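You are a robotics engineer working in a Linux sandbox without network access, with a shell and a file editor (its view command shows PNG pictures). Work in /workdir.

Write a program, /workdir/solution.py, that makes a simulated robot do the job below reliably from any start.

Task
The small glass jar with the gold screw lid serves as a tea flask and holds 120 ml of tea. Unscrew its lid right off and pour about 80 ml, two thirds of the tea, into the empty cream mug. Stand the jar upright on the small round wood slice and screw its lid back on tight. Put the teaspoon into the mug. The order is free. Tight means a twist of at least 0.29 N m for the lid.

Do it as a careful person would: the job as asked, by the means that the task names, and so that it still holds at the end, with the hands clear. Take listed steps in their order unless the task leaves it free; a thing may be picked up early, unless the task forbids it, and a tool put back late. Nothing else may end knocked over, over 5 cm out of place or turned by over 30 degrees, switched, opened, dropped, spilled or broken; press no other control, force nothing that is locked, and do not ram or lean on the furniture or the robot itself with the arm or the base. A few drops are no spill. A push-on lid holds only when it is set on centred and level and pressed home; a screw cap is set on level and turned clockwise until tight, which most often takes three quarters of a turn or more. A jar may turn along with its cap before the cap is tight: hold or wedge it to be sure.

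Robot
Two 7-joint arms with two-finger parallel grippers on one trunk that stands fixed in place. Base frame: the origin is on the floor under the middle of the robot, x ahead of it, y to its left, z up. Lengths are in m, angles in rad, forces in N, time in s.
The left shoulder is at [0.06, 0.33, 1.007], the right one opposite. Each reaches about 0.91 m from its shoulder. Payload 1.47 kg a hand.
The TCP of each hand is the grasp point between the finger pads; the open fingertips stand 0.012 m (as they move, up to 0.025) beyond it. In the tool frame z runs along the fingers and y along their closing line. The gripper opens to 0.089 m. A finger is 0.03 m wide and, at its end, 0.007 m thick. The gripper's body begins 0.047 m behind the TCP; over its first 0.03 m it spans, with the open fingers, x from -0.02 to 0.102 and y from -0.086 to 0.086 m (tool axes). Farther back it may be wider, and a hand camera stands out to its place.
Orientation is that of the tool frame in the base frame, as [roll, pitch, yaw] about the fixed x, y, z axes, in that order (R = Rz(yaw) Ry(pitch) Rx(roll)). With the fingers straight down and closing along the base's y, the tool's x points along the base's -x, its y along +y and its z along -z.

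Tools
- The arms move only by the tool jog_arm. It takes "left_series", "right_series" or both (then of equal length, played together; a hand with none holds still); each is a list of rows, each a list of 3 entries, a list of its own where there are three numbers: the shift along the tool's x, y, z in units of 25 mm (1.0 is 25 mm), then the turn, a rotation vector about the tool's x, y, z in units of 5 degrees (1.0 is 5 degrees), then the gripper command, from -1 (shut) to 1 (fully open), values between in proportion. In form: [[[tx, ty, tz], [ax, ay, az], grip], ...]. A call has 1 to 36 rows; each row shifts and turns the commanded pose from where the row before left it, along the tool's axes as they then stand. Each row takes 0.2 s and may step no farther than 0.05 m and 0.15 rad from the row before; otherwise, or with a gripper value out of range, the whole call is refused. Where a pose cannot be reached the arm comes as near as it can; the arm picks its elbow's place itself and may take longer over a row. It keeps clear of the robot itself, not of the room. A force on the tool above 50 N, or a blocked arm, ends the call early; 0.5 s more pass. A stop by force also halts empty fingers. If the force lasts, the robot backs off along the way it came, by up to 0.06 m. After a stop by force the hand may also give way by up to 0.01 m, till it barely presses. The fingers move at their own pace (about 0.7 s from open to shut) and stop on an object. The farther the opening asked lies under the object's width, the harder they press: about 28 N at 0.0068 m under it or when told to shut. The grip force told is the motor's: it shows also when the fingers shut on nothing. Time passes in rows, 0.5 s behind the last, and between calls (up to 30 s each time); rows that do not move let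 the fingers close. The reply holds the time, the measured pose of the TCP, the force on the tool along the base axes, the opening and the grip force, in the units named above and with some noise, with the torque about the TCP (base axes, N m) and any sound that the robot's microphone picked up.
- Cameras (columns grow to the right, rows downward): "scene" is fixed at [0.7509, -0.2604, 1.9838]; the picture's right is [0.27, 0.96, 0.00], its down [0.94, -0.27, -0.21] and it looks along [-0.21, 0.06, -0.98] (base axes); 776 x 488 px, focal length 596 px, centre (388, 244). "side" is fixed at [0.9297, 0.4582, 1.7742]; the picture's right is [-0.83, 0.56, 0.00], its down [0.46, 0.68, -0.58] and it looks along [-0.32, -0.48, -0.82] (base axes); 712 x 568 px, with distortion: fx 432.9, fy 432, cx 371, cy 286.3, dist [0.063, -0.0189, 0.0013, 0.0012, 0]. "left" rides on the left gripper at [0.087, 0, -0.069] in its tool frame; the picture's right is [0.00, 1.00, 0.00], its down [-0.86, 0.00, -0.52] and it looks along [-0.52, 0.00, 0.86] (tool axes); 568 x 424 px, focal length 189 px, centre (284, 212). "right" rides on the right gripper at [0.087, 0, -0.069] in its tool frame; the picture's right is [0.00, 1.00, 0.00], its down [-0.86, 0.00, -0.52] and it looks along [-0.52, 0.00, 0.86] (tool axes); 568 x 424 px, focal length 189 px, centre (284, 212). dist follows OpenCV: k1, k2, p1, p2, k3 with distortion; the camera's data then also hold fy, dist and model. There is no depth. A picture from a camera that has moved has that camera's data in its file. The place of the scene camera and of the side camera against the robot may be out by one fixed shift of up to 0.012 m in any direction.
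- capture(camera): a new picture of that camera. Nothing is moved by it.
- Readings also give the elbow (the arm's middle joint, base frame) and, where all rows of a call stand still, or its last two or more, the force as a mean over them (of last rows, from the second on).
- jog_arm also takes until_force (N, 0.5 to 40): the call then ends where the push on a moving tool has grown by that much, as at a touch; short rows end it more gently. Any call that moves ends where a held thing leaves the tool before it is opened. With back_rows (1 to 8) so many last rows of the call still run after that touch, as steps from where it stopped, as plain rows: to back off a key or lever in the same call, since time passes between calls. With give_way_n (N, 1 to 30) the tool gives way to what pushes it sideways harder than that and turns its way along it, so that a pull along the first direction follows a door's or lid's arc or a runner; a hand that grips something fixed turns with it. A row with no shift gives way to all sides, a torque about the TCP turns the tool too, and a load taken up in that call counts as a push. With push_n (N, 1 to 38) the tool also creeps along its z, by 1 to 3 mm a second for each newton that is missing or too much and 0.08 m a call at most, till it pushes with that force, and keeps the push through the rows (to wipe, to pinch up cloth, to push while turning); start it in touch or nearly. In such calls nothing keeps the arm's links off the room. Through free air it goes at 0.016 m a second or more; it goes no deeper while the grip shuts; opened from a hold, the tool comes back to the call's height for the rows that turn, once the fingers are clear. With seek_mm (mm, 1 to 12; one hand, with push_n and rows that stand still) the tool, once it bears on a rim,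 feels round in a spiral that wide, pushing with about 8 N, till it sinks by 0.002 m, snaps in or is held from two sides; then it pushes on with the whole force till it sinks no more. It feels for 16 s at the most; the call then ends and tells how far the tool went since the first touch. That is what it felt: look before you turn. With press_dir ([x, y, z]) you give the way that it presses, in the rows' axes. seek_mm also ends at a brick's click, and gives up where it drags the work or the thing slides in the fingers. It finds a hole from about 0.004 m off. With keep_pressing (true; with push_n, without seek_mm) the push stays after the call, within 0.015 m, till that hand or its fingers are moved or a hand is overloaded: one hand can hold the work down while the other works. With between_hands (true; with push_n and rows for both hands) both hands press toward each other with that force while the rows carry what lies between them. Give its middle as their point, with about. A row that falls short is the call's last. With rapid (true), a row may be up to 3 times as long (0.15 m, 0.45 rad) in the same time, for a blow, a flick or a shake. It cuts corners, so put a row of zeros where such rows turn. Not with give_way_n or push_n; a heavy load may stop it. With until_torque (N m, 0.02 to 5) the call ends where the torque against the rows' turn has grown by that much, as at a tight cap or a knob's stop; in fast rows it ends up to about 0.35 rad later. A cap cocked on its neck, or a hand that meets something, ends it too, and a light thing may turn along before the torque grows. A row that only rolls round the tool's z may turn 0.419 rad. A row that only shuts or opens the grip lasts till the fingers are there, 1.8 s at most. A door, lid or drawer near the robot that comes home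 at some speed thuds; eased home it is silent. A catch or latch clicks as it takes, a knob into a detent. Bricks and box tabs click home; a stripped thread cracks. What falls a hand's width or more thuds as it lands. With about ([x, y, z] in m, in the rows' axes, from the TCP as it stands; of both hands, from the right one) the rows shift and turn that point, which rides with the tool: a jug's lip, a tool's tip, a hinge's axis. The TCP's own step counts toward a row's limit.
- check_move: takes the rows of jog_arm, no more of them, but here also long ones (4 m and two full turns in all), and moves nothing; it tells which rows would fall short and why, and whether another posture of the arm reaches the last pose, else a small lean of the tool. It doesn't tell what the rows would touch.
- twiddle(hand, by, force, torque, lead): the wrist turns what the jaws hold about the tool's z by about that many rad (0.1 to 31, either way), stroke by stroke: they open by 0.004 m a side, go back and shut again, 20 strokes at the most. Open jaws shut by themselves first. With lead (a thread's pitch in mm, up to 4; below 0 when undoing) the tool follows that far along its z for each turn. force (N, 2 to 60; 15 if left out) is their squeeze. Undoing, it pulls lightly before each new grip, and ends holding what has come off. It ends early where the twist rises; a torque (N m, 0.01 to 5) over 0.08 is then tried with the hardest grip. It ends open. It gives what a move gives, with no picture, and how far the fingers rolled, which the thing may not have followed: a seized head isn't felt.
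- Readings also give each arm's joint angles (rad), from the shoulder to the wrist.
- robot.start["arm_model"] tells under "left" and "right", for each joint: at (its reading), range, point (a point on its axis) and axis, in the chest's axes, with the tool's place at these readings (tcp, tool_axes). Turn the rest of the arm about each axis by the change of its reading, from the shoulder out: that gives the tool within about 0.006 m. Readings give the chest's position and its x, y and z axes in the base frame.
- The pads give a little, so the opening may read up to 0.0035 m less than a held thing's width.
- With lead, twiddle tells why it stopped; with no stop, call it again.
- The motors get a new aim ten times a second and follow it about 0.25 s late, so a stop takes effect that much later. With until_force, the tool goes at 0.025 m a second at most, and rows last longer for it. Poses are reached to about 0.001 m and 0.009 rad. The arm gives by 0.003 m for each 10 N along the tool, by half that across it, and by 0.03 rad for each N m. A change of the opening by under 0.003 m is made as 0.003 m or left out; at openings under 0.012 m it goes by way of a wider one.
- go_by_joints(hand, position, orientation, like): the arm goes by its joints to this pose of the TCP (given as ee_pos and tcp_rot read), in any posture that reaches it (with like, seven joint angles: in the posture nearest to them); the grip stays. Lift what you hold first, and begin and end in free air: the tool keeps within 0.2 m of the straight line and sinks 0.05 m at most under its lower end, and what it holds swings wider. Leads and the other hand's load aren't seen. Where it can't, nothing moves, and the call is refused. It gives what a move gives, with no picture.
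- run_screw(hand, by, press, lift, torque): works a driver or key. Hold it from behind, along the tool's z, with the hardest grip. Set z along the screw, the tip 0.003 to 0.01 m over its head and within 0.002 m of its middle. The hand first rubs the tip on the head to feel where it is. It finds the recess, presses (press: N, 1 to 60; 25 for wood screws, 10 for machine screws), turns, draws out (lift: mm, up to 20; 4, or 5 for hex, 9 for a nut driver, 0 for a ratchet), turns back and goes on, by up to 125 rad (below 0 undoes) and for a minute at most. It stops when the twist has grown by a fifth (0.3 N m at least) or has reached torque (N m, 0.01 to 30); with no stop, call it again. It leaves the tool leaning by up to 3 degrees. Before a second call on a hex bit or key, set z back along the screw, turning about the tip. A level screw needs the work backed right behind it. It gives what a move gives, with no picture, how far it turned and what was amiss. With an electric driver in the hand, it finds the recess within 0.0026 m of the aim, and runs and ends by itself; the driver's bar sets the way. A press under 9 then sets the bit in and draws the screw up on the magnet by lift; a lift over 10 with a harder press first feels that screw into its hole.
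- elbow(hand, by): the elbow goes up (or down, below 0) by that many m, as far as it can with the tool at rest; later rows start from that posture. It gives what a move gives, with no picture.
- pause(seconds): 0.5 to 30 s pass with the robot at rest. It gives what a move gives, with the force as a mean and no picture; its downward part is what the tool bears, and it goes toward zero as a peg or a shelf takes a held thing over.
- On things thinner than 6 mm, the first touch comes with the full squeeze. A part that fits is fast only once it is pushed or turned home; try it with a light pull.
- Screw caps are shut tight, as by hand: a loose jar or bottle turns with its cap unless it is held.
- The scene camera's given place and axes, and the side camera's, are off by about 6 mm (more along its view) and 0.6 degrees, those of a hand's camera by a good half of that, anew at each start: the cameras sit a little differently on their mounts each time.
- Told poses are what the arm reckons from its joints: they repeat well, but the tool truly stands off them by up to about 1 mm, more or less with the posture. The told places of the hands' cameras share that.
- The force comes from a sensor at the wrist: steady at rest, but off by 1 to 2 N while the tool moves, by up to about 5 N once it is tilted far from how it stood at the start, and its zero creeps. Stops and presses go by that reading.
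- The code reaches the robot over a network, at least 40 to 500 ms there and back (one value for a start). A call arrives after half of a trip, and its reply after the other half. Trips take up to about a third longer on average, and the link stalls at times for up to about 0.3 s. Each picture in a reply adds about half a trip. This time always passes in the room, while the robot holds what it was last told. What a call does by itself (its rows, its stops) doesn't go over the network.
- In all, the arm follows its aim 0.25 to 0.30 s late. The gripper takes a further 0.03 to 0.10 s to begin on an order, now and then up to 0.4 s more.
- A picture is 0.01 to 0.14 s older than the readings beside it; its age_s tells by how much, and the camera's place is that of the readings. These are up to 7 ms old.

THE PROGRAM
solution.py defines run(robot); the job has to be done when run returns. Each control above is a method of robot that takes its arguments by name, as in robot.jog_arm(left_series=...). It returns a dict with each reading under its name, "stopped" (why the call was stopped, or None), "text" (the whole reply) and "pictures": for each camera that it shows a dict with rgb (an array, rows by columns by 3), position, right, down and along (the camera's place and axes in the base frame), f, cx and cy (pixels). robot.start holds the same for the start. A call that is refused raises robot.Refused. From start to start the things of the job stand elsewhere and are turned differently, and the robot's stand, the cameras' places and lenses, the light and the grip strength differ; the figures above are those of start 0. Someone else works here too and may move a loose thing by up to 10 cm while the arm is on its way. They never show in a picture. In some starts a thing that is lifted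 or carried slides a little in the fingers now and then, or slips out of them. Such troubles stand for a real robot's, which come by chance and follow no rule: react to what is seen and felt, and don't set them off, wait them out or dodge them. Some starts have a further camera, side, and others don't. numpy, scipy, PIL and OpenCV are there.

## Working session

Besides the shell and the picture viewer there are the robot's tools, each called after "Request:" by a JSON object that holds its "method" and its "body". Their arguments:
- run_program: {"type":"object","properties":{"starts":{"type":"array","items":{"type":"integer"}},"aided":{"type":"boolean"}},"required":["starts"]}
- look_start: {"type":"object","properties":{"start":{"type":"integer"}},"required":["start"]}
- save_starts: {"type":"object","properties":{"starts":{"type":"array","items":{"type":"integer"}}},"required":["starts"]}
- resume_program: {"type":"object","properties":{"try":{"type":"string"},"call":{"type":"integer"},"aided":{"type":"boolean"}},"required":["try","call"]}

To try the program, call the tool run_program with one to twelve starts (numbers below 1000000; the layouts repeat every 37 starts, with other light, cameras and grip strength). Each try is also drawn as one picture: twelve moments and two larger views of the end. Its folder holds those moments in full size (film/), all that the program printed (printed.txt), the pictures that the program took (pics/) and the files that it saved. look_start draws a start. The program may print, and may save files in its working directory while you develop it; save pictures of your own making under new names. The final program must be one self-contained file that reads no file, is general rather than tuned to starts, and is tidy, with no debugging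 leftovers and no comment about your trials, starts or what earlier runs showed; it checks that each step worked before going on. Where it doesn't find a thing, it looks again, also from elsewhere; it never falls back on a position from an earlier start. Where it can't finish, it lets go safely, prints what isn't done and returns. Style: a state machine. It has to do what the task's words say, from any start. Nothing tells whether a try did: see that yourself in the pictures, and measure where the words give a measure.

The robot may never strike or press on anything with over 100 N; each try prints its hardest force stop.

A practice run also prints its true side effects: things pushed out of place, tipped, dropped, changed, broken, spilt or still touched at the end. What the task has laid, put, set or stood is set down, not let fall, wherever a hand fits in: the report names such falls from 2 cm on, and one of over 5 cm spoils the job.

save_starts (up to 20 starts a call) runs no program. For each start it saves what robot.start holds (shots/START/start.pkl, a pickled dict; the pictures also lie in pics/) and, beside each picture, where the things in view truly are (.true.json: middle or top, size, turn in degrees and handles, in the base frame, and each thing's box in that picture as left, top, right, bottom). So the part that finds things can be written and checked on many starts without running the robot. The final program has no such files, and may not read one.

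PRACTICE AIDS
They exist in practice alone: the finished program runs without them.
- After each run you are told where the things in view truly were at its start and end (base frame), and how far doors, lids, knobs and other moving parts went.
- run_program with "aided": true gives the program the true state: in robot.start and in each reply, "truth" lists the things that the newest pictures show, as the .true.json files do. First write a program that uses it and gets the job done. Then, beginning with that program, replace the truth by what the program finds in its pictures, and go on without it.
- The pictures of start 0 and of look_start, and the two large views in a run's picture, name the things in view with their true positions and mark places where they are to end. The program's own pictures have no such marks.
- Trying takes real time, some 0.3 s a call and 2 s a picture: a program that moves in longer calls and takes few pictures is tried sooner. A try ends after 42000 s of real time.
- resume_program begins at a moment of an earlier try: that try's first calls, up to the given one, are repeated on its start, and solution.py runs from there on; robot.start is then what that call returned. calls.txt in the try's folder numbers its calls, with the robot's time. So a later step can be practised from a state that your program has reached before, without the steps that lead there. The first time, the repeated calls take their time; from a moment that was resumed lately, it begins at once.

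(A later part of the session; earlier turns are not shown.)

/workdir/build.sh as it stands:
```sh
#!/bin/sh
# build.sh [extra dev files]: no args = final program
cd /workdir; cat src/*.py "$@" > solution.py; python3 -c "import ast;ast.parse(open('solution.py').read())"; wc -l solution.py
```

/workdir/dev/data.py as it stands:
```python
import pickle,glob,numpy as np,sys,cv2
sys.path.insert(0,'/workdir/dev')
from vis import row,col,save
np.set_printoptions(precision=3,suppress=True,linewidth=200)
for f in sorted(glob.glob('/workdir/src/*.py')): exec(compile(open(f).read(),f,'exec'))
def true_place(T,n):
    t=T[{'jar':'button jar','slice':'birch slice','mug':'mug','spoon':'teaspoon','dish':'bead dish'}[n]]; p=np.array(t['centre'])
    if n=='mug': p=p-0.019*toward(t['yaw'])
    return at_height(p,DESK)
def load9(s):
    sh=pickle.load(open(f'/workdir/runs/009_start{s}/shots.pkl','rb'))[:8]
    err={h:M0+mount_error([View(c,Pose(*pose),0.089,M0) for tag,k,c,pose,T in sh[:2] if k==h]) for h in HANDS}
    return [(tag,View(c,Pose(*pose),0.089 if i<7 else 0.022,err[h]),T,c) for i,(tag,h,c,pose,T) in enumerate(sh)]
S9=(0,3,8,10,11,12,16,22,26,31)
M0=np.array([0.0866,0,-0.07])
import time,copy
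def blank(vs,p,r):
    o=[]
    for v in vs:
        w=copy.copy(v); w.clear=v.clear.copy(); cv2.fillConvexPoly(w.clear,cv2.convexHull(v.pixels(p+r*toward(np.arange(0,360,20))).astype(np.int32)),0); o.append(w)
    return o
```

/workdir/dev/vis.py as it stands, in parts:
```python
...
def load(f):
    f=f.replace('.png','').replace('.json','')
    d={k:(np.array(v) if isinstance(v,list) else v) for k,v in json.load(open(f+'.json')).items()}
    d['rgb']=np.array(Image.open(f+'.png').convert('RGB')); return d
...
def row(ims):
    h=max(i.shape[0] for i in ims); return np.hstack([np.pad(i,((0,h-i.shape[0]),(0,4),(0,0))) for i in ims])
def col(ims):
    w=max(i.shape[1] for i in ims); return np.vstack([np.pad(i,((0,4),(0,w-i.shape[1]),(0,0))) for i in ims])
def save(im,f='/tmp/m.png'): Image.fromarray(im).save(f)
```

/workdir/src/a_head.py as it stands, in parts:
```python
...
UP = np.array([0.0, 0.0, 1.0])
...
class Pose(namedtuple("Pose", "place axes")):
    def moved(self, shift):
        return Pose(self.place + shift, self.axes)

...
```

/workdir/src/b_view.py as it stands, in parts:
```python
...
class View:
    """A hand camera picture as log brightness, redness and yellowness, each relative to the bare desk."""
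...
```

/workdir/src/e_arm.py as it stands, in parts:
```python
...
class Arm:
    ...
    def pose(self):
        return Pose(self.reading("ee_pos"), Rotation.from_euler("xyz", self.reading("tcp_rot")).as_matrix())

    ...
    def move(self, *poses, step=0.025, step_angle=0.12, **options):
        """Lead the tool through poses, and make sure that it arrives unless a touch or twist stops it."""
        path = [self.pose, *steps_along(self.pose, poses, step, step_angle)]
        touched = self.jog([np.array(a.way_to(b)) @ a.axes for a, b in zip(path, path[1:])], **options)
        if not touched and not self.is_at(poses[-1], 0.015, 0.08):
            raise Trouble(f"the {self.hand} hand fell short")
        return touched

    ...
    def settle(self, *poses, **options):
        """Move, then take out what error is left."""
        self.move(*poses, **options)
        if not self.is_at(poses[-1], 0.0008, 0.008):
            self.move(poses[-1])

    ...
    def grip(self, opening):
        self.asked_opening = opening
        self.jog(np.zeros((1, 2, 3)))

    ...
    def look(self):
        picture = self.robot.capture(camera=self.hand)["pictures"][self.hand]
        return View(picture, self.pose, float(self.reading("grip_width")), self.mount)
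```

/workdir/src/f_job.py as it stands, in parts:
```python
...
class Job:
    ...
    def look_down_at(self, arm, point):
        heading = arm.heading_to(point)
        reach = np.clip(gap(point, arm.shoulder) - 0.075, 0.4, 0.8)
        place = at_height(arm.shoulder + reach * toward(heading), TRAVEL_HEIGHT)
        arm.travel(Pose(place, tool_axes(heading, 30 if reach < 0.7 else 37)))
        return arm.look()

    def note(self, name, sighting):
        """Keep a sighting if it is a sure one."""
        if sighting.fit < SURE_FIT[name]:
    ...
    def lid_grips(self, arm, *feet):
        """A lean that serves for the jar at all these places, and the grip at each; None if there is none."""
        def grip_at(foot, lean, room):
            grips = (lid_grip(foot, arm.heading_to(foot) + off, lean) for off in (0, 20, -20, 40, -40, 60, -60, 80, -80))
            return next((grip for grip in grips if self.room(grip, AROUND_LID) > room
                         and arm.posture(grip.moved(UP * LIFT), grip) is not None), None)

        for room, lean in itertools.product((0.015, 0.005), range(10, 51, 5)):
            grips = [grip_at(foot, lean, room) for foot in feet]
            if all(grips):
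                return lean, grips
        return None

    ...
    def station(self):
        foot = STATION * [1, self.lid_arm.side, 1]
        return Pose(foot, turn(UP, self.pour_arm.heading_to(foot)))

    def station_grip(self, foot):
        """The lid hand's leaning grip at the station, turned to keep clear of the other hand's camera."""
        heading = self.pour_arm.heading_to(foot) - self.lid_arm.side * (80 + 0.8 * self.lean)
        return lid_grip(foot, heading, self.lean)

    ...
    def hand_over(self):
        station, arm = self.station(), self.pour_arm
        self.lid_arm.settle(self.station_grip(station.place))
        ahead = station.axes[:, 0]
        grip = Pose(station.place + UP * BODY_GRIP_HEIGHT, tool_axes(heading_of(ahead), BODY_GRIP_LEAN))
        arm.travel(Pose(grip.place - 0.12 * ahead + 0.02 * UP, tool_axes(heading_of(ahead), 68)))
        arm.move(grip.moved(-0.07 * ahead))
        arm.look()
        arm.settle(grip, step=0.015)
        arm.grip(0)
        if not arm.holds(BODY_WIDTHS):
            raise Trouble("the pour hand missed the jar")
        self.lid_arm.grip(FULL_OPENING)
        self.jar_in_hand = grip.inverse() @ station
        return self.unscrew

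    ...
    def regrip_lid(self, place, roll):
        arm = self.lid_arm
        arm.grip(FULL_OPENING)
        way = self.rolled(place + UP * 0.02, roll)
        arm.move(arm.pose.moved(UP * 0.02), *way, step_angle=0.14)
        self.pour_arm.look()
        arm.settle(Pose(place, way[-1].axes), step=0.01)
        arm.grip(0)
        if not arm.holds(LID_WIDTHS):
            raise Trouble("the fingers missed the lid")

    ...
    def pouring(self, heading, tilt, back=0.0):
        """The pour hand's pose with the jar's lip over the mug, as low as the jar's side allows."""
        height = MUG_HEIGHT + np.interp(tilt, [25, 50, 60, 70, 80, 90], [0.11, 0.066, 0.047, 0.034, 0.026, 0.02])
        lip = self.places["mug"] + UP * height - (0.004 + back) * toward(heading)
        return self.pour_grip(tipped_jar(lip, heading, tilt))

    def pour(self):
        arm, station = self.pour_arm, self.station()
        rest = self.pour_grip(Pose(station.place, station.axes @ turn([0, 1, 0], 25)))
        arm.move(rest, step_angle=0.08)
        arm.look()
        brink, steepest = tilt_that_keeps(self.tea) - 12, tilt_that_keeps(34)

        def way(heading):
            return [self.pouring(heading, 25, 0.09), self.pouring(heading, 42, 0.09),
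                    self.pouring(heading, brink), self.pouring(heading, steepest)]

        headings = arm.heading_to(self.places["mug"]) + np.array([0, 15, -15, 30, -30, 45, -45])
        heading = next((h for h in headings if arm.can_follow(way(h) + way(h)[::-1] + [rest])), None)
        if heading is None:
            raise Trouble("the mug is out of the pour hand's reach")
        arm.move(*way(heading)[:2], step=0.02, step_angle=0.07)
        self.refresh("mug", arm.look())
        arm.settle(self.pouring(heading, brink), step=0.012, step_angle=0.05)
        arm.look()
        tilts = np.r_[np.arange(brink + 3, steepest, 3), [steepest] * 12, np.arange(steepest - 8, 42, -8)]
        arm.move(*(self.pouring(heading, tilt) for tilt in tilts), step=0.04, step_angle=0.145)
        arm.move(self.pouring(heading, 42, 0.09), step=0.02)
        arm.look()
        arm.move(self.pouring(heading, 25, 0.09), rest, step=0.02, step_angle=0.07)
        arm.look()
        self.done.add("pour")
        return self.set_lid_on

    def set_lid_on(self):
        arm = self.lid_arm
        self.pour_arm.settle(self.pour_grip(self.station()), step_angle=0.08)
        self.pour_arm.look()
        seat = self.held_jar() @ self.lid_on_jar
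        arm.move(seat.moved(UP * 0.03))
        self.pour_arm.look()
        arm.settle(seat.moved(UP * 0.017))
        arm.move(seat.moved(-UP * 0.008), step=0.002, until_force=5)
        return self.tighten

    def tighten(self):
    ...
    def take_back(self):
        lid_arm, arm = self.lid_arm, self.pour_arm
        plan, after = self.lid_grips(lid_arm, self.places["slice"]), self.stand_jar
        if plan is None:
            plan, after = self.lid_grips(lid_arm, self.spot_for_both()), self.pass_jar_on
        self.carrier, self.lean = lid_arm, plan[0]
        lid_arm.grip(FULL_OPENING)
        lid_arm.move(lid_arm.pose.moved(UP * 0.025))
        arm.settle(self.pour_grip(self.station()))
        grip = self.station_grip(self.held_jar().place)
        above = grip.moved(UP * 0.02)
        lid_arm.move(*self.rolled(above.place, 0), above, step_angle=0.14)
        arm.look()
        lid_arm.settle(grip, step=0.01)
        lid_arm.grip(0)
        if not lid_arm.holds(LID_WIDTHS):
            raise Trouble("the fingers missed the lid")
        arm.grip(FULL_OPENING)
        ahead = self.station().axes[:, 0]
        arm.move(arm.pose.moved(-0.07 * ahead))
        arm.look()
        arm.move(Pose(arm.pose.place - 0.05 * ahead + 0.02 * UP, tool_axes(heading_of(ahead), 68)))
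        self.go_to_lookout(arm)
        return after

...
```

View /tmp/m.png

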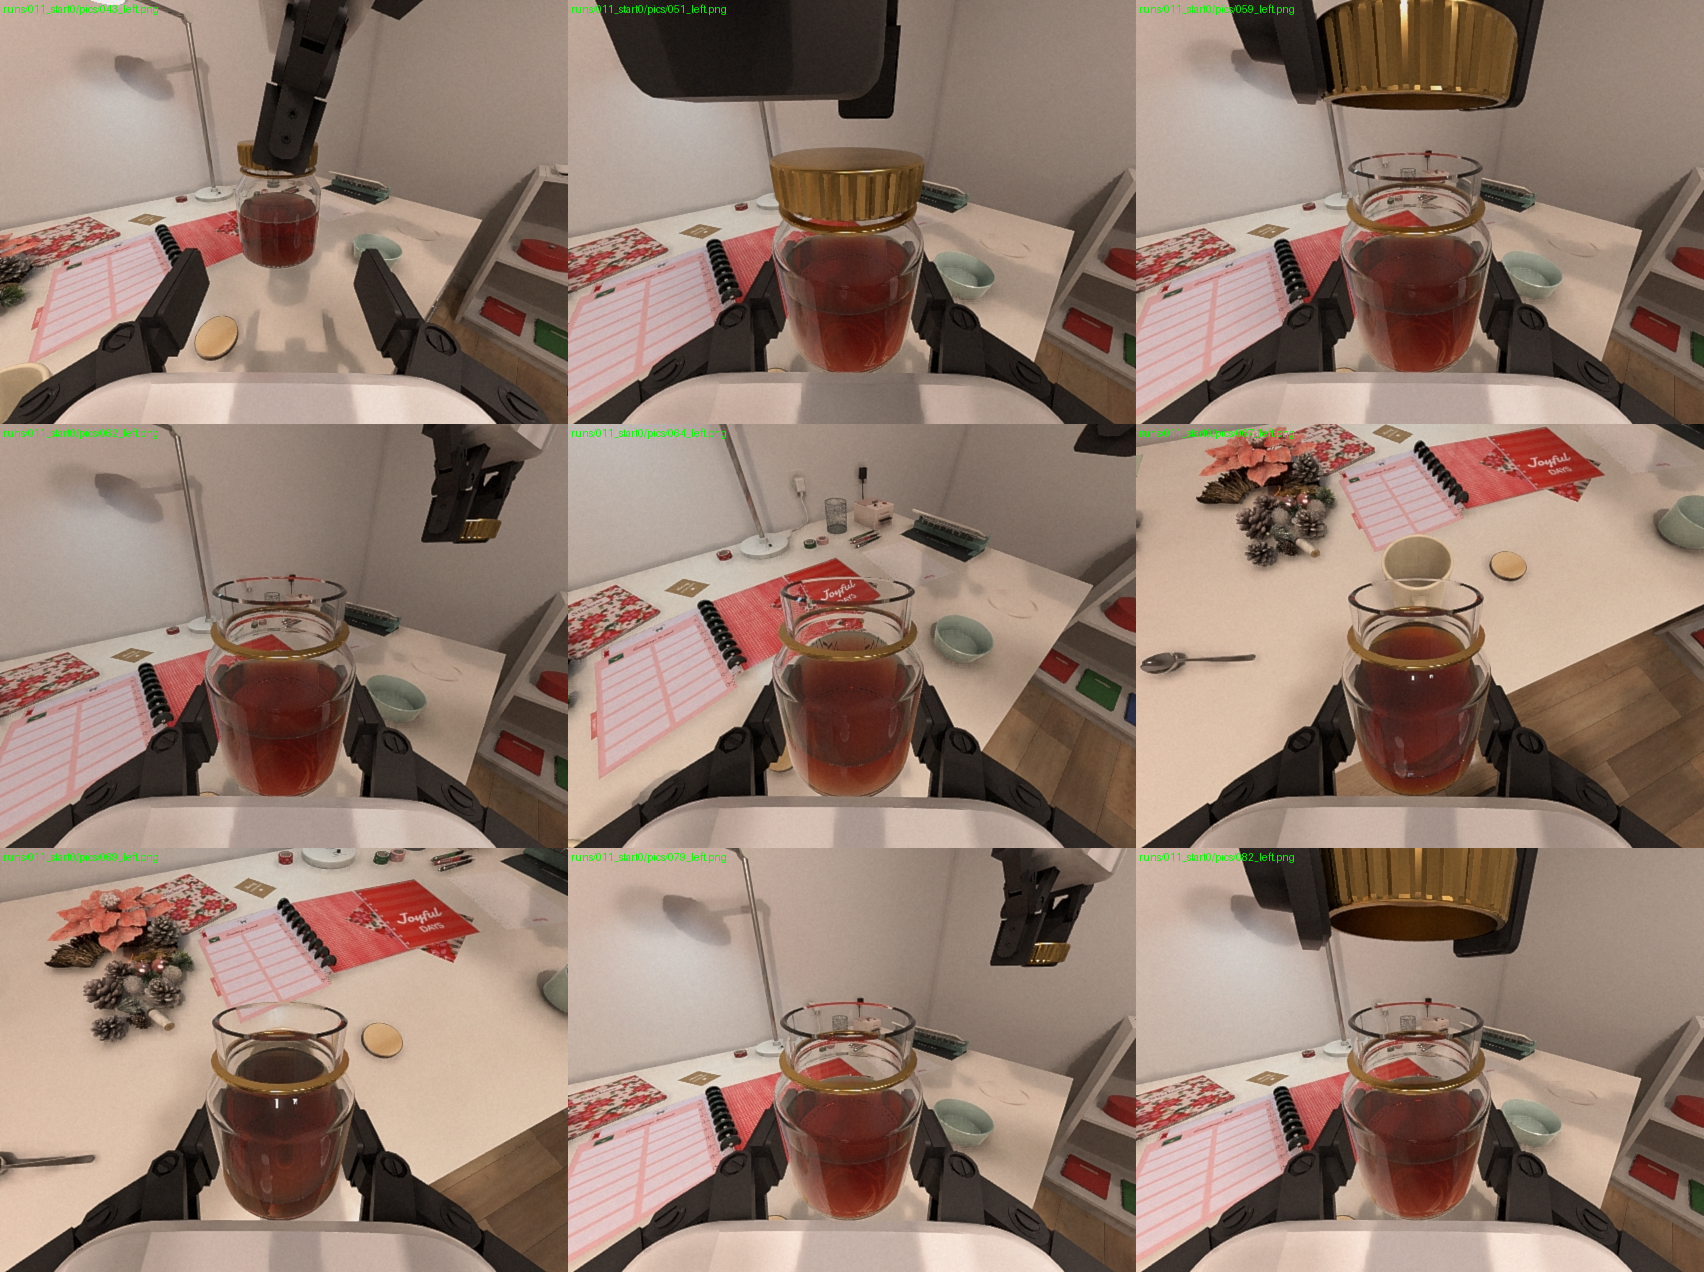

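```bash
cd /workdir; python3 - <<'E'
import re
s=open('src/f_job.py').read()
s=s.replace("range(10, 51, 5)","range(0, 51, 5)")
s=s.replace("""        self.lid_arm.settle(self.station_grip(station.place))
        ahead""","""        self.lid_arm.move(self.station_grip(station.place + UP * 0.055))
        ahead""")
s=s.replace("""        arm.move(grip.moved(-0.07 * ahead))
        arm.look()
""","""        arm.move(grip.moved(-0.07 * ahead), grip.moved(-0.045 * ahead))
        arm.look()
        self.lid_arm.look()
        self.lid_arm.settle(self.station_grip(station.place))
""")
s=s.replace("""        arm.move(self.pouring(heading, 42, 0.09), step=0.02)
        arm.look()
""","""        arm.look()
        arm.move(self.pouring(heading, 58, 0.075), step=0.02)
        arm.look()
""")
s=s.replace("""        arm.move(arm.pose.moved(-0.07 * ahead))
        arm.look()
        arm.move(Pose(arm.pose.place - 0.05 * ahead""","""        arm.move(arm.pose.moved(-0.045 * ahead))
        lid_arm.move(lid_arm.pose.moved(UP * 0.055))
        arm.look()
        arm.move(Pose(arm.pose.place - 0.075 * ahead""")
s=s.replace("""        self.pour_arm.look()
        arm.settle(seat.moved(UP * 0.017))""","""        self.pour_arm.look()
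        arm.look()
        arm.settle(seat.moved(UP * 0.017))""")
s=s.replace("""step=0.002, until_force=5)
        return self.tighten""","""step=0.002, until_force=5)
        self.pour_arm.look()
        return self.tighten""")
open('src/f_job.py','w').write(s)
E
./build.sh dev/wrap.py
```

```text
1068 solution.py
```

Request:
{"method": "run_program", "body": {"starts": [38,40,41,48,51,53,63,69], "aided": true}}

```text
start 38: the program ran to its end; ended at 142 s after 84 calls; force stops 0; side effects: none; picture: runs/013_start38/film.png
truly, at the start (base frame, m): button jar middle [0.615, 0.116, 0.794], turned -146.0 degrees; mug middle [0.819, 0.39, 0.797], turned 74.0 degrees; birch slice middle [0.763, -0.063, 0.754], turned -125.0 degrees; teaspoon middle [0.645, 0.276, 0.757], turned 169.0 degrees; lid middle [0.615, 0.116, 0.834], turned -146.0 degrees
truly, at the end (base frame, m): button jar middle [0.615, 0.116, 0.794], turned -146.0 degrees; mug middle [0.819, 0.39, 0.797], turned 74.0 degrees; birch slice middle [0.763, -0.063, 0.754], turned -125.0 degrees; teaspoon middle [0.645, 0.276, 0.757], turned 169.0 degrees; lid middle [0.615, 0.116, 0.834], turned -146.0 degrees; birch stick middle [0.926, 0.232, 0.757], turned -152.0 degrees; plywood plaque middle [0.83, 0.61, 0.752], turned -87.0 degrees; frosted cone pick middle [0.945, 0.262, 0.773], turned -90.0 degrees; frosted pine cone middle [0.973, 0.216, 0.77], turned -90.0 degrees; frosted pine cone middle [0.937, 0.307, 0.765], turned -90.0 degrees; birch stick middle [0.963, 0.252, 0.756], turned -152.0 degrees

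start 40: the program ran to its end; ended at 206 s after 140 calls; force stops 0; side effects: none; picture: runs/013_start40/film.png
truly, at the start (base frame, m): button jar middle [0.804, -0.336, 0.794], turned 24.0 degrees; mug middle [0.828, -0.158, 0.797], turned 125.0 degrees; birch slice middle [0.67, -0.233, 0.754], turned -74.0 degrees; teaspoon middle [0.759, 0.122, 0.757], turned -179.0 degrees
truly, at the end (base frame, m): button jar middle [0.804, -0.336, 0.794], turned 24.0 degrees; mug middle [0.828, -0.158, 0.797], turned 125.0 degrees; birch slice middle [0.67, -0.233, 0.754], turned -74.0 degrees; teaspoon middle [0.759, 0.122, 0.757], turned -179.0 degrees; lid middle [0.804, -0.336, 0.834], turned 24.0 degrees; plywood plaque middle [0.88, 0.56, 0.752], turned -87.0 degrees

start 41: the program ran to its end; ended at 355 s after 172 calls; force stops 0; side effects: none; picture: runs/013_start41/film.png
truly, at the start (base frame, m): button jar middle [0.799, -0.181, 0.794], turned 17.0 degrees; mug middle [0.644, 0.176, 0.797], turned 105.0 degrees; birch slice middle [0.742, 0.254, 0.754], turned 85.0 degrees; teaspoon middle [0.722, 0.345, 0.757], turned -5.0 degrees
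truly, at the end (base frame, m): button jar middle [0.643, -0.002, 0.794], turned 55.0 degrees; mug middle [0.644, 0.176, 0.797], turned 105.0 degrees; birch slice middle [0.742, 0.254, 0.754], turned 85.0 degrees; teaspoon middle [0.722, 0.345, 0.757], turned -5.0 degrees; bead dish middle [0.705, -0.343, 0.77], turned -90.0 degrees; lid middle [0.643, -0.002, 0.834], turned 144.0 degrees
truly, parts that move: planner back cover turns from 0 (shut) to 190 (open) degrees: 184.8 at the start, 184.8 to 184.8 on the way, 184.8 at the end; planner front cover turns from -2 (shut) to 190 (open) degrees: 184.8 at the start, 184.8 to 184.8 on the way, 184.8 at the end

start 48: the program ran to its end; ended at 199 s after 134 calls; force stops 0; side effects: none; picture: runs/013_start48/film.png
truly, at the start (base frame, m): button jar middle [0.728, -0.231, 0.794], turned 53.0 degrees; mug middle [0.693, -0.005, 0.797], turned 137.0 degrees; birch slice middle [0.816, 0.001, 0.754], turned 80.0 degrees; teaspoon middle [0.754, 0.287, 0.757], turned -169.0 degrees
truly, at the end (base frame, m): button jar middle [0.728, -0.231, 0.794], turned 53.0 degrees; mug middle [0.693, -0.005, 0.797], turned 137.0 degrees; birch slice middle [0.816, 0.001, 0.754], turned 80.0 degrees; teaspoon middle [0.754, 0.287, 0.757], turned -169.0 degrees; lid middle [0.728, -0.231, 0.834], turned 53.0 degrees; bead dish middle [0.705, -0.424, 0.77], turned -90.0 degrees
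truly, parts that move: planner front cover turns from -2 (shut) to 190 (open) degrees: 184.8 at the start, 184.8 to 184.8 on the way, 184.8 at the end; planner back cover turns from 0 (shut) to 190 (open) degrees: 184.8 at the start, 184.8 to 184.8 on the way, 184.8 at the end

start 51: the program ran to its end; ended at 228 s after 116 calls; force stops 0; side effects: none; picture: runs/013_start51/film.png
truly, at the start (base frame, m): button jar middle [0.624, -0.436, 0.794], turned -136.0 degrees; mug middle [0.763, -0.037, 0.797], turned 95.0 degrees; birch slice middle [0.757, -0.152, 0.754], turned 151.0 degrees; teaspoon middle [0.749, 0.33, 0.757], turned -52.0 degrees; lid middle [0.624, -0.436, 0.834], turned -136.0 degrees
truly, at the end (base frame, m): button jar middle [0.756, -0.155, 0.802], turned -103.0 degrees; mug middle [0.763, -0.037, 0.797], turned 95.0 degrees; birch slice middle [0.757, -0.152, 0.754], turned 151.0 degrees; teaspoon middle [0.782, -0.065, 0.82], turned 149.0 degrees; bead dish middle [0.705, -0.6, 0.77], turned -90.0 degrees; lid middle [0.756, -0.155, 0.842], turned -63.0 degrees; plywood plaque middle [0.83, 0.56, 0.752], turned -87.0 degrees; plywood gift tag middle [0.826, 0.665, 0.752], turned -109.0 degrees
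truly, parts that move: planner front cover turns from -2 (shut) to 190 (open) degrees: 184.8 at the start, 184.8 to 184.8 on the way, 184.8 at the end; planner back cover turns from 0 (shut) to 190 (open) degrees: 184.8 at the start, 184.8 to 184.8 on the way, 184.8 at the end; top right pedestal drawer slides from 0 (shut) to 393 (open) mm: 0 at the start, 0 to 0 on the way, 0 at the end; top left pedestal drawer slides from 0 (shut) to 393 (open) mm: 0 at the start, 0 to 0 on the way, 0 at the end

start 53: the program ran to its end; ended at 312 s after 188 calls; force stops 0; side effects: none; picture: runs/013_start53/film.png
truly, at the start (base frame, m): button jar middle [0.813, -0.161, 0.794], turned -173.0 degrees; mug middle [0.701, 0.24, 0.797], turned -132.0 degrees; birch slice middle [0.647, -0.229, 0.754], turned 146.0 degrees; teaspoon middle [0.819, 0.167, 0.757], turned 92.0 degrees
truly, at the end (base frame, m): button jar middle [0.648, -0.23, 0.802], turned -154.0 degrees; mug middle [0.701, 0.24, 0.797], turned -132.0 degrees; birch slice middle [0.647, -0.229, 0.754], turned 146.0 degrees; teaspoon middle [0.819, 0.167, 0.757], turned 92.0 degrees; lid middle [0.648, -0.23, 0.842], turned -113.0 degrees; bead dish middle [0.705, -0.403, 0.77], turned -90.0 degrees
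truly, parts that move: planner back cover turns from 0 (shut) to 190 (open) degrees: 184.8 at the start, 184.8 to 184.8 on the way, 184.8 at the end; planner front cover turns from -2 (shut) to 190 (open) degrees: 184.8 at the start, 184.8 to 184.8 on the way, 184.8 at the end

start 63: the program ran to its end; ended at 141 s after 84 calls; force stops 0; side effects: none; picture: runs/013_start63/film.png
truly, at the start (base frame, m): button jar middle [0.704, -0.175, 0.794], turned 101.0 degrees; mug middle [0.642, 0.183, 0.797], turned -38.0 degrees; birch slice middle [0.746, -0.045, 0.754], turned 72.0 degrees; teaspoon middle [0.813, 0.384, 0.757], turned 111.0 degrees
truly, at the end (base frame, m): button jar middle [0.704, -0.175, 0.794], turned 101.0 degrees; mug middle [0.642, 0.183, 0.797], turned -38.0 degrees; birch slice middle [0.746, -0.045, 0.754], turned 72.0 degrees; teaspoon middle [0.813, 0.384, 0.757], turned 111.0 degrees; lid middle [0.704, -0.175, 0.834], turned 101.0 degrees; bead dish middle [0.705, -0.342, 0.77], turned -90.0 degrees; planner back cover middle [1.033, -0.168, 0.755], turned to 184.8 degrees (shut 0.0, open 190.0); floral sheet middle [0.998, -0.316, 0.751], its own corners [[0.854, -0.308, 0.75], [0.951, -0.46, 0.75], [1.149, -0.333, 0.75], [1.052, -0.181, 0.755]], 100% lying open; disc planner middle [1.031, -0.069, 0.766], turned -89.0 degrees; plywood plaque middle [0.83, 0.61, 0.752], turned -87.0 degrees; card list page middle [0.998, 0.036, 0.758], its own corners [[0.876, 0.126, 0.754], [0.884, -0.054, 0.762], [1.119, -0.043, 0.763], [1.111, 0.136, 0.754]], 100% lying open; cards divider middle [0.999, 0.036, 0.757], its own corners [[0.877, 0.124, 0.753], [0.887, -0.056, 0.762], [1.121, -0.043, 0.762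], [1.111, 0.137, 0.753]], 100% lying open; card list page middle [1.0, 0.035, 0.758], its own corners [[0.877, 0.123, 0.753], [0.888, -0.056, 0.762], [1.123, -0.041, 0.762], [1.111, 0.138, 0.753]], 100% lying open; striped divider middle [1.029, -0.342, 0.752], its own corners [[0.918, -0.25, 0.754], [0.905, -0.429, 0.751], [1.14, -0.446, 0.751], [1.152, -0.266, 0.752]], 100% lying open; lined notes page middle [1.029, 0.018, 0.758], its own corners [[0.909, 0.111, 0.753], [0.913, -0.069, 0.763], [1.148, -0.063, 0.763], [1.144, 0.117, 0.753]], 100% lying open; party divider middle [1.029, 0.02, 0.757], its own corners [[0.909, 0.111, 0.753], [0.913, -0.069, 0.762], [1.148, -0.063, 0.763], [1.144, 0.117, 0.753]], 100% lying open
truly, parts that move: punch lever turns from 0 (shut) to 24 (open) degrees: -0 at the start, -0 to -0 on the way, -0 at the end; punch dies slides from 0 (shut) to 7 (open) mm: -0 at the start, -0 to -0 on the way, -0 at the end; top right pedestal drawer slides from 0 (shut) to 393 (open) mm: 0 at the start, 0 to 0 on the way, 0 at the end; planner back cover turns from 0 (shut) to 190 (open) degrees: 184.8 at the start, 184.8 to 184.8 on the way, 184.8 at the end

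start 69: the program ran to its end; ended at 118 s after 72 calls; force stops 0; side effects: none; picture: runs/013_start69/film.png
truly, at the start (base frame, m): button jar middle [0.71, -0.12, 0.794], turned 60.0 degrees; mug middle [0.831, 0.085, 0.797], turned 98.0 degrees; birch slice middle [0.869, -0.057, 0.754], turned 36.0 degrees; teaspoon middle [0.656, 0.219, 0.757], turned -75.0 degrees
truly, at the end (base frame, m): button jar middle [0.71, -0.12, 0.794], turned 60.0 degrees; mug middle [0.831, 0.085, 0.797], turned 98.0 degrees; birch slice middle [0.869, -0.057, 0.754], turned 36.0 degrees; teaspoon middle [0.656, 0.219, 0.757], turned -75.0 degrees; lid middle [0.71, -0.12, 0.834], turned 60.0 degrees; card list page middle [1.048, -0.014, 0.758], its own corners [[0.926, 0.076, 0.754], [0.934, -0.104, 0.762], [1.169, -0.093, 0.763], [1.161, 0.086, 0.754]], 100% lying open; cards divider middle [1.049, -0.014, 0.757], its own corners [[0.927, 0.074, 0.753], [0.937, -0.106, 0.762], [1.171, -0.093, 0.762], [1.161, 0.087, 0.753]], 100% lying open; card list page middle [1.05, -0.015, 0.758], its own corners [[0.927, 0.073, 0.753], [0.938, -0.106, 0.762], [1.173, -0.091, 0.762], [1.161, 0.088, 0.753]], 100% lying open; plywood plaque middle [0.88, 0.56, 0.752], turned -87.0 degrees; disc planner middle [1.081, -0.119, 0.766], turned -89.0 degrees; lined notes page middle [1.079, -0.032, 0.758], its own corners [[0.959, 0.06, 0.753], [0.963, -0.119, 0.763], [1.198, -0.113, 0.763], [1.194, 0.067, 0.753]], 100% lying open; menu divider middle [1.08, -0.03, 0.757], its own corners [[0.959, 0.061, 0.752], [0.963, -0.119, 0.762], [1.198, -0.113, 0.762], [1.193, 0.076, 0.752]], 100% lying open; planner front cover middle [1.078, -0.02, 0.755], turned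 to 184.8 degrees (shut -2.0, open 190.0)
truly, parts that move: planner front cover turns from -2 (shut) to 190 (open) degrees: 184.8 at the start, 184.8 to 184.8 on the way, 184.8 at the end
```

```bash
cd /workdir; cat > dev/brief.sh <<'E'
#!/bin/sh
# brief.sh RUNPREFIX [pattern]: troubles and notes
for d in /workdir/runs/$1*; do echo "== $(basename $d) $(grep -o '^[0-9]* \[[0-9]*\] [0-9.]*' $d/log.txt | tail -1)"; grep -v -E '^[0-9]+ |SIGHT' $d/log.txt | cut -c1-200 | uniq -c; done
E
chmod +x dev/brief.sh; dev/brief.sh 013; for s in 38 40 41 48 63 69; do echo $s; grep -h "SIGHT take_jar" runs/013_start$s/log.txt | tail -4 ; done; grep "SIGHT take_sp" runs/013_start53/log.txt
```

```text
== 013_start38 83 [175] 141.3
      4 take_jar: the jar is not where it was
== 013_start40 140 [265] 205.5
      4 survey: not found: spoon
== 013_start41 171 [870] 354.4
      1 pass_jar_on: the jar is not where it was
      1 survey: the mug is not where it was
      2 survey: not found: mug
== 013_start48 133 [250] 199.1
      4 survey: not found: spoon
== 013_start51 116 [641] 228.1
== 013_start53 187 [712] 311.6
      1 stand_jar: the jar is not where it was
      3 survey: not found: slice
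== 013_start63 83 [178] 140.3
      4 take_jar: the jar is not where it was
== 013_start69 71 [149] 117.9
      4 take_jar: the jar is not where it was
38
   SIGHT take_jar jar fit 0.25 [0.619, 0.115] err [4.3, -0.7]
   SIGHT take_jar jar fit 0.11 [0.621, 0.116] err [5.6, -0.1]
   SIGHT take_jar jar fit 0.04 [0.62, 0.116] err [5.0, -0.1]
   SIGHT take_jar jar fit 0.12 [0.62, 0.115] err [4.9, -0.7]
40
41
   SIGHT take_jar jar fit 0.84 [0.803, -0.179] err [3.7, 1.7]
   SIGHT take_jar jar fit 0.74 [0.798, -0.18] err [-1.0, 1.0]
48
63
   SIGHT take_jar jar fit -0.00 [0.512, -0.36] err [-191.7, -185.4]
   SIGHT take_jar jar fit -0.00 [0.514, -0.361] err [-190.4, -186.1]
   SIGHT take_jar jar fit -0.00 [0.513, -0.361] err [-191.0, -186.1]
   SIGHT take_jar jar fit -0.00 [0.513, -0.361] err [-191.1, -186.1]
69
   SIGHT take_jar jar fit 0.00 [0.519, -0.311] err [-191.0, -191.1]
   SIGHT take_jar jar fit -0.00 [0.519, -0.312] err [-191.1, -191.8]
   SIGHT take_jar jar fit 0.00 [0.519, -0.312] err [-191.1, -191.8]
   SIGHT take_jar jar fit 0.00 [0.522, -0.31] err [-187.8, -190.4]
```

```bash
cd /workdir; cat >> dev/data.py <<'E'
from PIL import Image
def shots(run):
    d=glob.glob(f'/workdir/runs/{run}')[0]; sh=pickle.load(open(d+'/shots.pkl','rb'))
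    fs=sorted([f for f in glob.glob(d+'/pics/*.png') if not f.split('/')[-1].startswith('000') and f.endswith(('left.png','right.png'))],key=lambda f:int(f.split('/')[-1].split('_')[0]))
    for s,f in zip(sh,fs): s['file']=f; s['run']=d.split('/')[-1]
    return sh
def rgb(s): return np.array(Image.open(s['file']).convert('RGB'))
def view(s): return View(dict(s['pic'],rgb=rgb(s)),Pose(*s['pose']),s['w'],s['mount'])
def lab(im,t):
    im=np.ascontiguousarray(im); cv2.putText(im,t,(3,12),0,0.42,(0,255,0)); return im
def sheet(ims,n): save(col([row(ims[i:i+n]) for i in range(0,len(ims),n)]))
E
cat > /tmp/a.py <<'E'
exec(open('/workdir/dev/data.py').read())
ims=[]
for st,state,k in [(38,'take_jar',-1),(63,'take_jar',-1),(69,'take_jar',-1),(53,'stand_jar',-1),(41,'pass_jar_on',-1),(41,'survey',-9),(40,'survey',0),(48,'survey',0),(48,'survey',5)]:
    s=[s for s in shots(f'013_start{st}') if s['state']==state][k]; ims.append(lab(rgb(s),f"{st} {state} {s['n']}"))
sheet(ims,3)
E
python3 /tmp/a.py; grep "SIGHT" runs/013_start41/log.txt | tail -14;  grep "SIGHT" runs/013_start40/log.txt | head -6; grep "SIGHT" runs/013_start48/log.txt | head -6
```

```text
   SIGHT survey jar fit 0.72 [0.642, -0.001] err [-1.0, 0.6]
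   SIGHT survey slice fit 0.89 [0.742, 0.255] err [0.0, 0.7]
   SIGHT survey spoon fit 0.81 [0.725, 0.345] err [3.0, 0.0] 0
   SIGHT survey mug fit 0.44 [0.643, 0.159] err [-6.2, 1.8]
   SIGHT survey mug fit 0.42 [0.447, 0.111] err [-202.3, -46.3]
   SIGHT survey jar fit 0.76 [0.642, -0.001] err [-1.0, 1.3]
   SIGHT survey slice fit 0.91 [0.742, 0.255] err [0.0, 0.7]
   SIGHT survey spoon fit 0.72 [0.725, 0.346] err [3.0, 1.0] 0
   SIGHT survey mug fit 0.37 [0.451, -0.115] err [-198.2, -272.3]
   SIGHT survey mug fit 0.44 [0.447, 0.111] err [-201.6, -46.3]
   SIGHT survey jar fit 0.72 [0.642, -0.001] err [-1.0, 0.6]
   SIGHT survey slice fit 0.91 [0.743, 0.254] err [0.7, 0.0]
   SIGHT survey spoon fit 0.71 [0.725, 0.346] err [3.0, 1.0] 0
   SIGHT survey mug fit 0.36 [0.45, -0.115] err [-198.9, -272.3]
   SIGHT survey mug fit 0.87 [0.838, -0.174] err [-0.9, -0.4]
   SIGHT survey jar fit 0.71 [0.805, -0.336] err [0.8, 0.0]
   SIGHT survey slice fit 0.90 [0.67, -0.234] err [-0.0, -1.0]
   SIGHT survey spoon fit 0.53 [0.757, 0.122] err [-2.0, 0.0] 0
   SIGHT survey spoon fit 0.54 [0.76, 0.123] err [1.0, 1.0] -1
   SIGHT survey spoon fit 0.54 [0.76, 0.123] err [1.0, 1.0] -1
   SIGHT survey mug fit 0.89 [0.707, -0.017] err [0.4, 0.7]
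   SIGHT survey jar fit 0.72 [0.729, -0.231] err [0.7, -0.3]
   SIGHT survey slice fit 0.89 [0.819, 0.001] err [2.7, 0.3]
   SIGHT survey spoon fit 0.54 [0.755, 0.288] err [1.0, 1.0] 2
   SIGHT survey spoon fit 0.50 [0.756, 0.288] err [2.0, 1.0] 1
   SIGHT survey spoon fit 0.51 [0.756, 0.288] err [2.0, 1.0] 1
```

View /tmp/m.png

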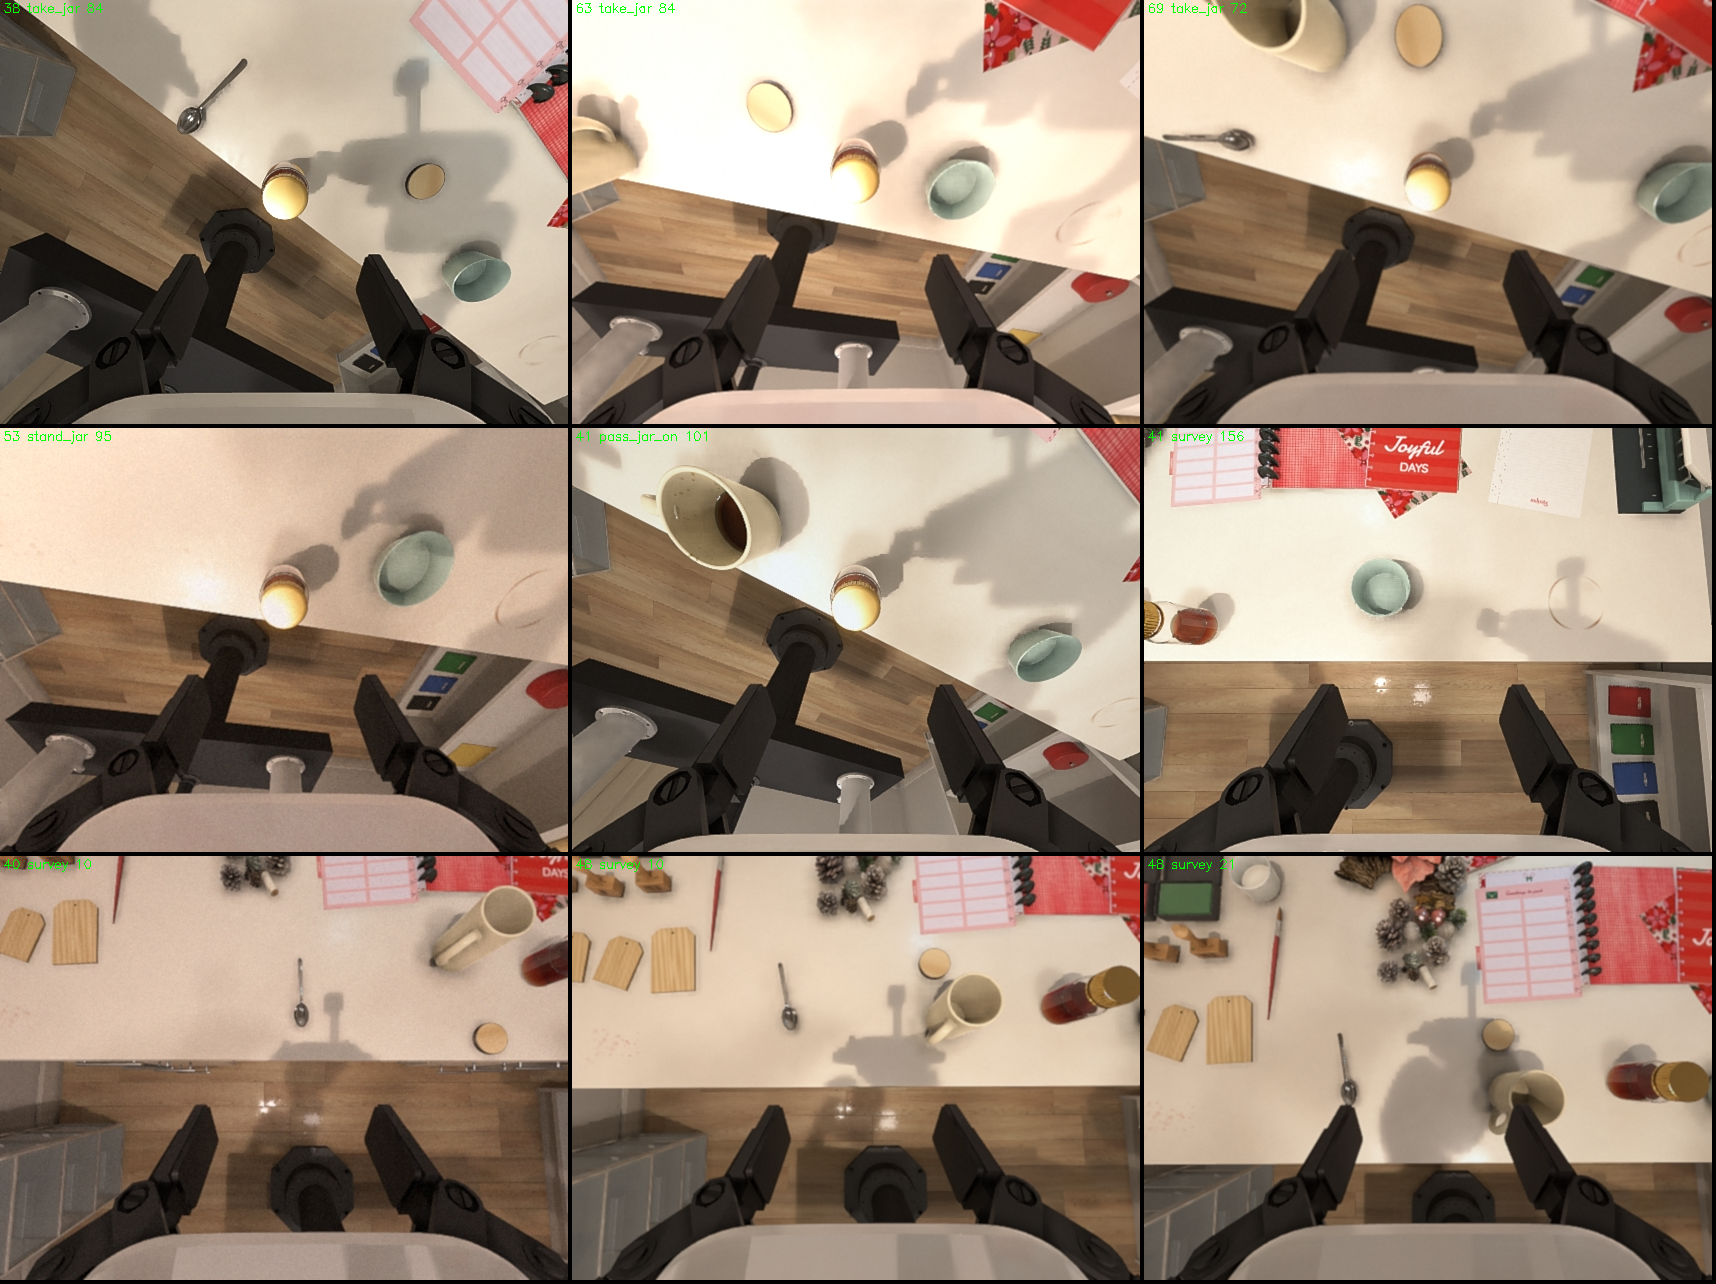

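```bash
cd /workdir; cat > /tmp/a.py <<'E'
exec(open('/workdir/dev/data.py').read())
ims=[]
for st in (41,51,53):
    S=shots(f'013_start{st}')
    for state,k in [('hand_over',0),('pour',3),('pour',4),('take_back',1)]:
        s=[s for s in S if s['state']==state][k]; ims.append(lab(rgb(s)[20:400,84:484],f"{st} {state} {s['n']}"))
sheet(ims,4)
E
python3 /tmp/a.py; grep -E " pour|tighten|set_lid" runs/013_start51/log.txt | cut -c1-170
```

```text
48 [150] 91.2 pour jog l 6  [0.6889, -0.1877, 0.9542] [3.14, -1.236, -0.691] F [-0.4, 0.5, 0.0] T [-0.02, -0.02, -0.05] w 0.0651 27.6 q [0.68, 0.88, 0.02, 1.47, 0.0, -0.4
49 LOOK pour left button jar [0.695, -0.193, 0.969] t25 y-88.0 lid [0.68, -0.42, 1.044] t0 y-135.0 teaspoon [0.749, 0.33, 0.757] t0 y-52.0
50 [187] 95.8 pour jog l 16  [0.6276, 0.0205, 0.8955] [-3.141, -0.946, -0.492] F [-0.3, 0.4, 0.0] T [-0.03, -0.01, -0.05] w 0.0651 28.0 q [0.53, 0.46, -0.03, 2.21, -0.0, 
51 LOOK pour left button jar [0.638, 0.015, 0.907] t41 y-82.0 lid [0.68, -0.42, 1.044] t0 y-135.0 teaspoon [0.749, 0.33, 0.757] t0 y-52.0
   SIGHT pour mug fit 0.92 [0.763, -0.055] err [-1.3, 1.2]
52 [233] 98.8 pour jog l 8  [0.7042, -0.0228, 0.89] [3.136, -0.801, -0.496] F [-0.2, 0.4, -0.2] T [-0.04, -0.02, -0.05] w 0.0651 28.2 q [0.49, 0.64, 0.0, 1.77, -0.02, -0.
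53 LOOK pour left button jar [0.716, -0.029, 0.9] t50 y-86.0 lid [0.68, -0.42, 1.044] t0 y-135.0 teaspoon [0.749, 0.33, 0.757] t0 y-52.0
54 [367] 105.7 pour jog l 28  [0.7065, -0.0227, 0.8945] [-3.14, -0.918, -0.499] F [-0.5, 0.4, 0.2] T [0.0, 0.0, -0.03] w 0.0651 27.5 q [0.51, 0.66, -0.02, 1.81, -0.03, -0
55 LOOK pour left button jar [0.717, -0.029, 0.906] t43 y-83.0 lid [0.679, -0.421, 1.044] t0 y-135.0 teaspoon [0.749, 0.33, 0.757] t0 y-52.0
56 [379] 108.0 pour jog l 5  [0.6363, 0.0136, 0.8837] [-3.142, -0.665, -0.501] F [-0.6, 0.3, -0.4] T [-0.05, -0.09, -0.02] w 0.0651 27.6 q [0.5, 0.44, 0.0, 2.03, -0.04, 0
57 LOOK pour left button jar [0.65, 0.007, 0.892] t57 y-91.0 lid [0.679, -0.421, 1.044] t0 y-135.0 teaspoon [0.749, 0.33, 0.757] t0 y-52.0
58 [407] 113.3 pour jog l 20  [0.688, -0.1865, 0.9537] [-3.134, -1.236, -0.693] F [-0.6, 0.9, 0.0] T [-0.05, -0.03, -0.08] w 0.0651 27.9 q [0.69, 0.88, -0.0, 1.48, 0.0, -
59 LOOK pour left button jar [0.694, -0.191, 0.969] t25 y-87.0 lid [0.679, -0.42, 1.044] t0 y-135.0 teaspoon [0.749, 0.33, 0.757] t0 y-52.0
60 [416] 115.9 set_lid_on jog l 6  [0.6796, -0.1794, 0.956] [0.012, -1.461, 2.442] F [-0.3, 0.7, 0.4] T [0.05, 0.05, -0.1] w 0.0651 28.0 q [0.69, 1.18, 0.0, 1.29, 0.0, -1
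61 LOOK set_lid_on left button jar [0.681, -0.18, 0.973] t1 y-85.0 lid [0.679, -0.421, 1.044] t0 y-135.0 teaspoon [0.749, 0.33, 0.757] t0 y-52.0
62 [425] 119.2 set_lid_on jog r 10  [0.6805, -0.1797, 1.0632] [-3.131, 0.01, 2.941] F [0.1, -0.8, -0.1] T [0.09, 0.0, 0.0] w 0.0573 28.0 q [0.02, 0.74, 0.51, 0.76, -0.35,
63 LOOK set_lid_on left button jar [0.681, -0.18, 0.973] t1 y-85.0 lid [0.681, -0.18, 1.046] t1 y-135.0 teaspoon [0.749, 0.33, 0.757] t0 y-52.0
64 LOOK set_lid_on right button jar [0.681, -0.18, 0.973] t1 y-85.0 lid [0.681, -0.18, 1.047] t1 y-135.0 teaspoon [0.749, 0.33, 0.757] t0 y-52.0
65 [431] 121.2 set_lid_on jog r 1  [0.6794, -0.1777, 1.0496] [-3.133, 0.009, 2.943] F [0.2, 0.1, -0.1] T [-0.01, 0.03, 0.0] w 0.0573 27.9 q [-0.0, 0.71, 0.52, 0.86, -0.34
66 [433] 122.2 set_lid_on jog r 1  [0.6786, -0.1785, 1.0495] [-3.133, 0.009, 2.943] F [0.0, -0.1, 0.0] T [0.02, 0.0, 0.0] w 0.0573 27.7 q [-0.01, 0.7, 0.52, 0.87, -0.34, 
67 [441] 125.9 set_lid_on jog r 13 {'until_force': 5} [0.6786, -0.1789, 1.0299] [-3.134, 0.011, 2.943] F [-0.2, 0.3, 1.1] T [0.01, -0.03, 0.0] w 0.0573 27.6 q [-0.07, 0.6
68 LOOK set_lid_on left button jar [0.68, -0.18, 0.97] t1 y-85.0 lid [0.68, -0.18, 1.013] t1 y-135.0 teaspoon [0.749, 0.33, 0.757] t0 y-52.0
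69 [462] 134.3 tighten jog r 36 {'push_n': 5, 'until_torque': 0.5} [0.6788, -0.1791, 1.0263] [3.127, -0.011, 0.433] F [0.7, 0.5, 4.6] T [0.01, 0.11, 0.05] w 0.0573 27.4 q
70 [482] 142.8 tighten jog r 36 {'push_n': 5, 'until_torque': 0.5} [0.679, -0.1795, 1.025] [-3.131, -0.011, -1.756] F [0.6, 0.5, 1.3] T [0.02, 0.06, -0.06] w 0.0573 27.8 
```

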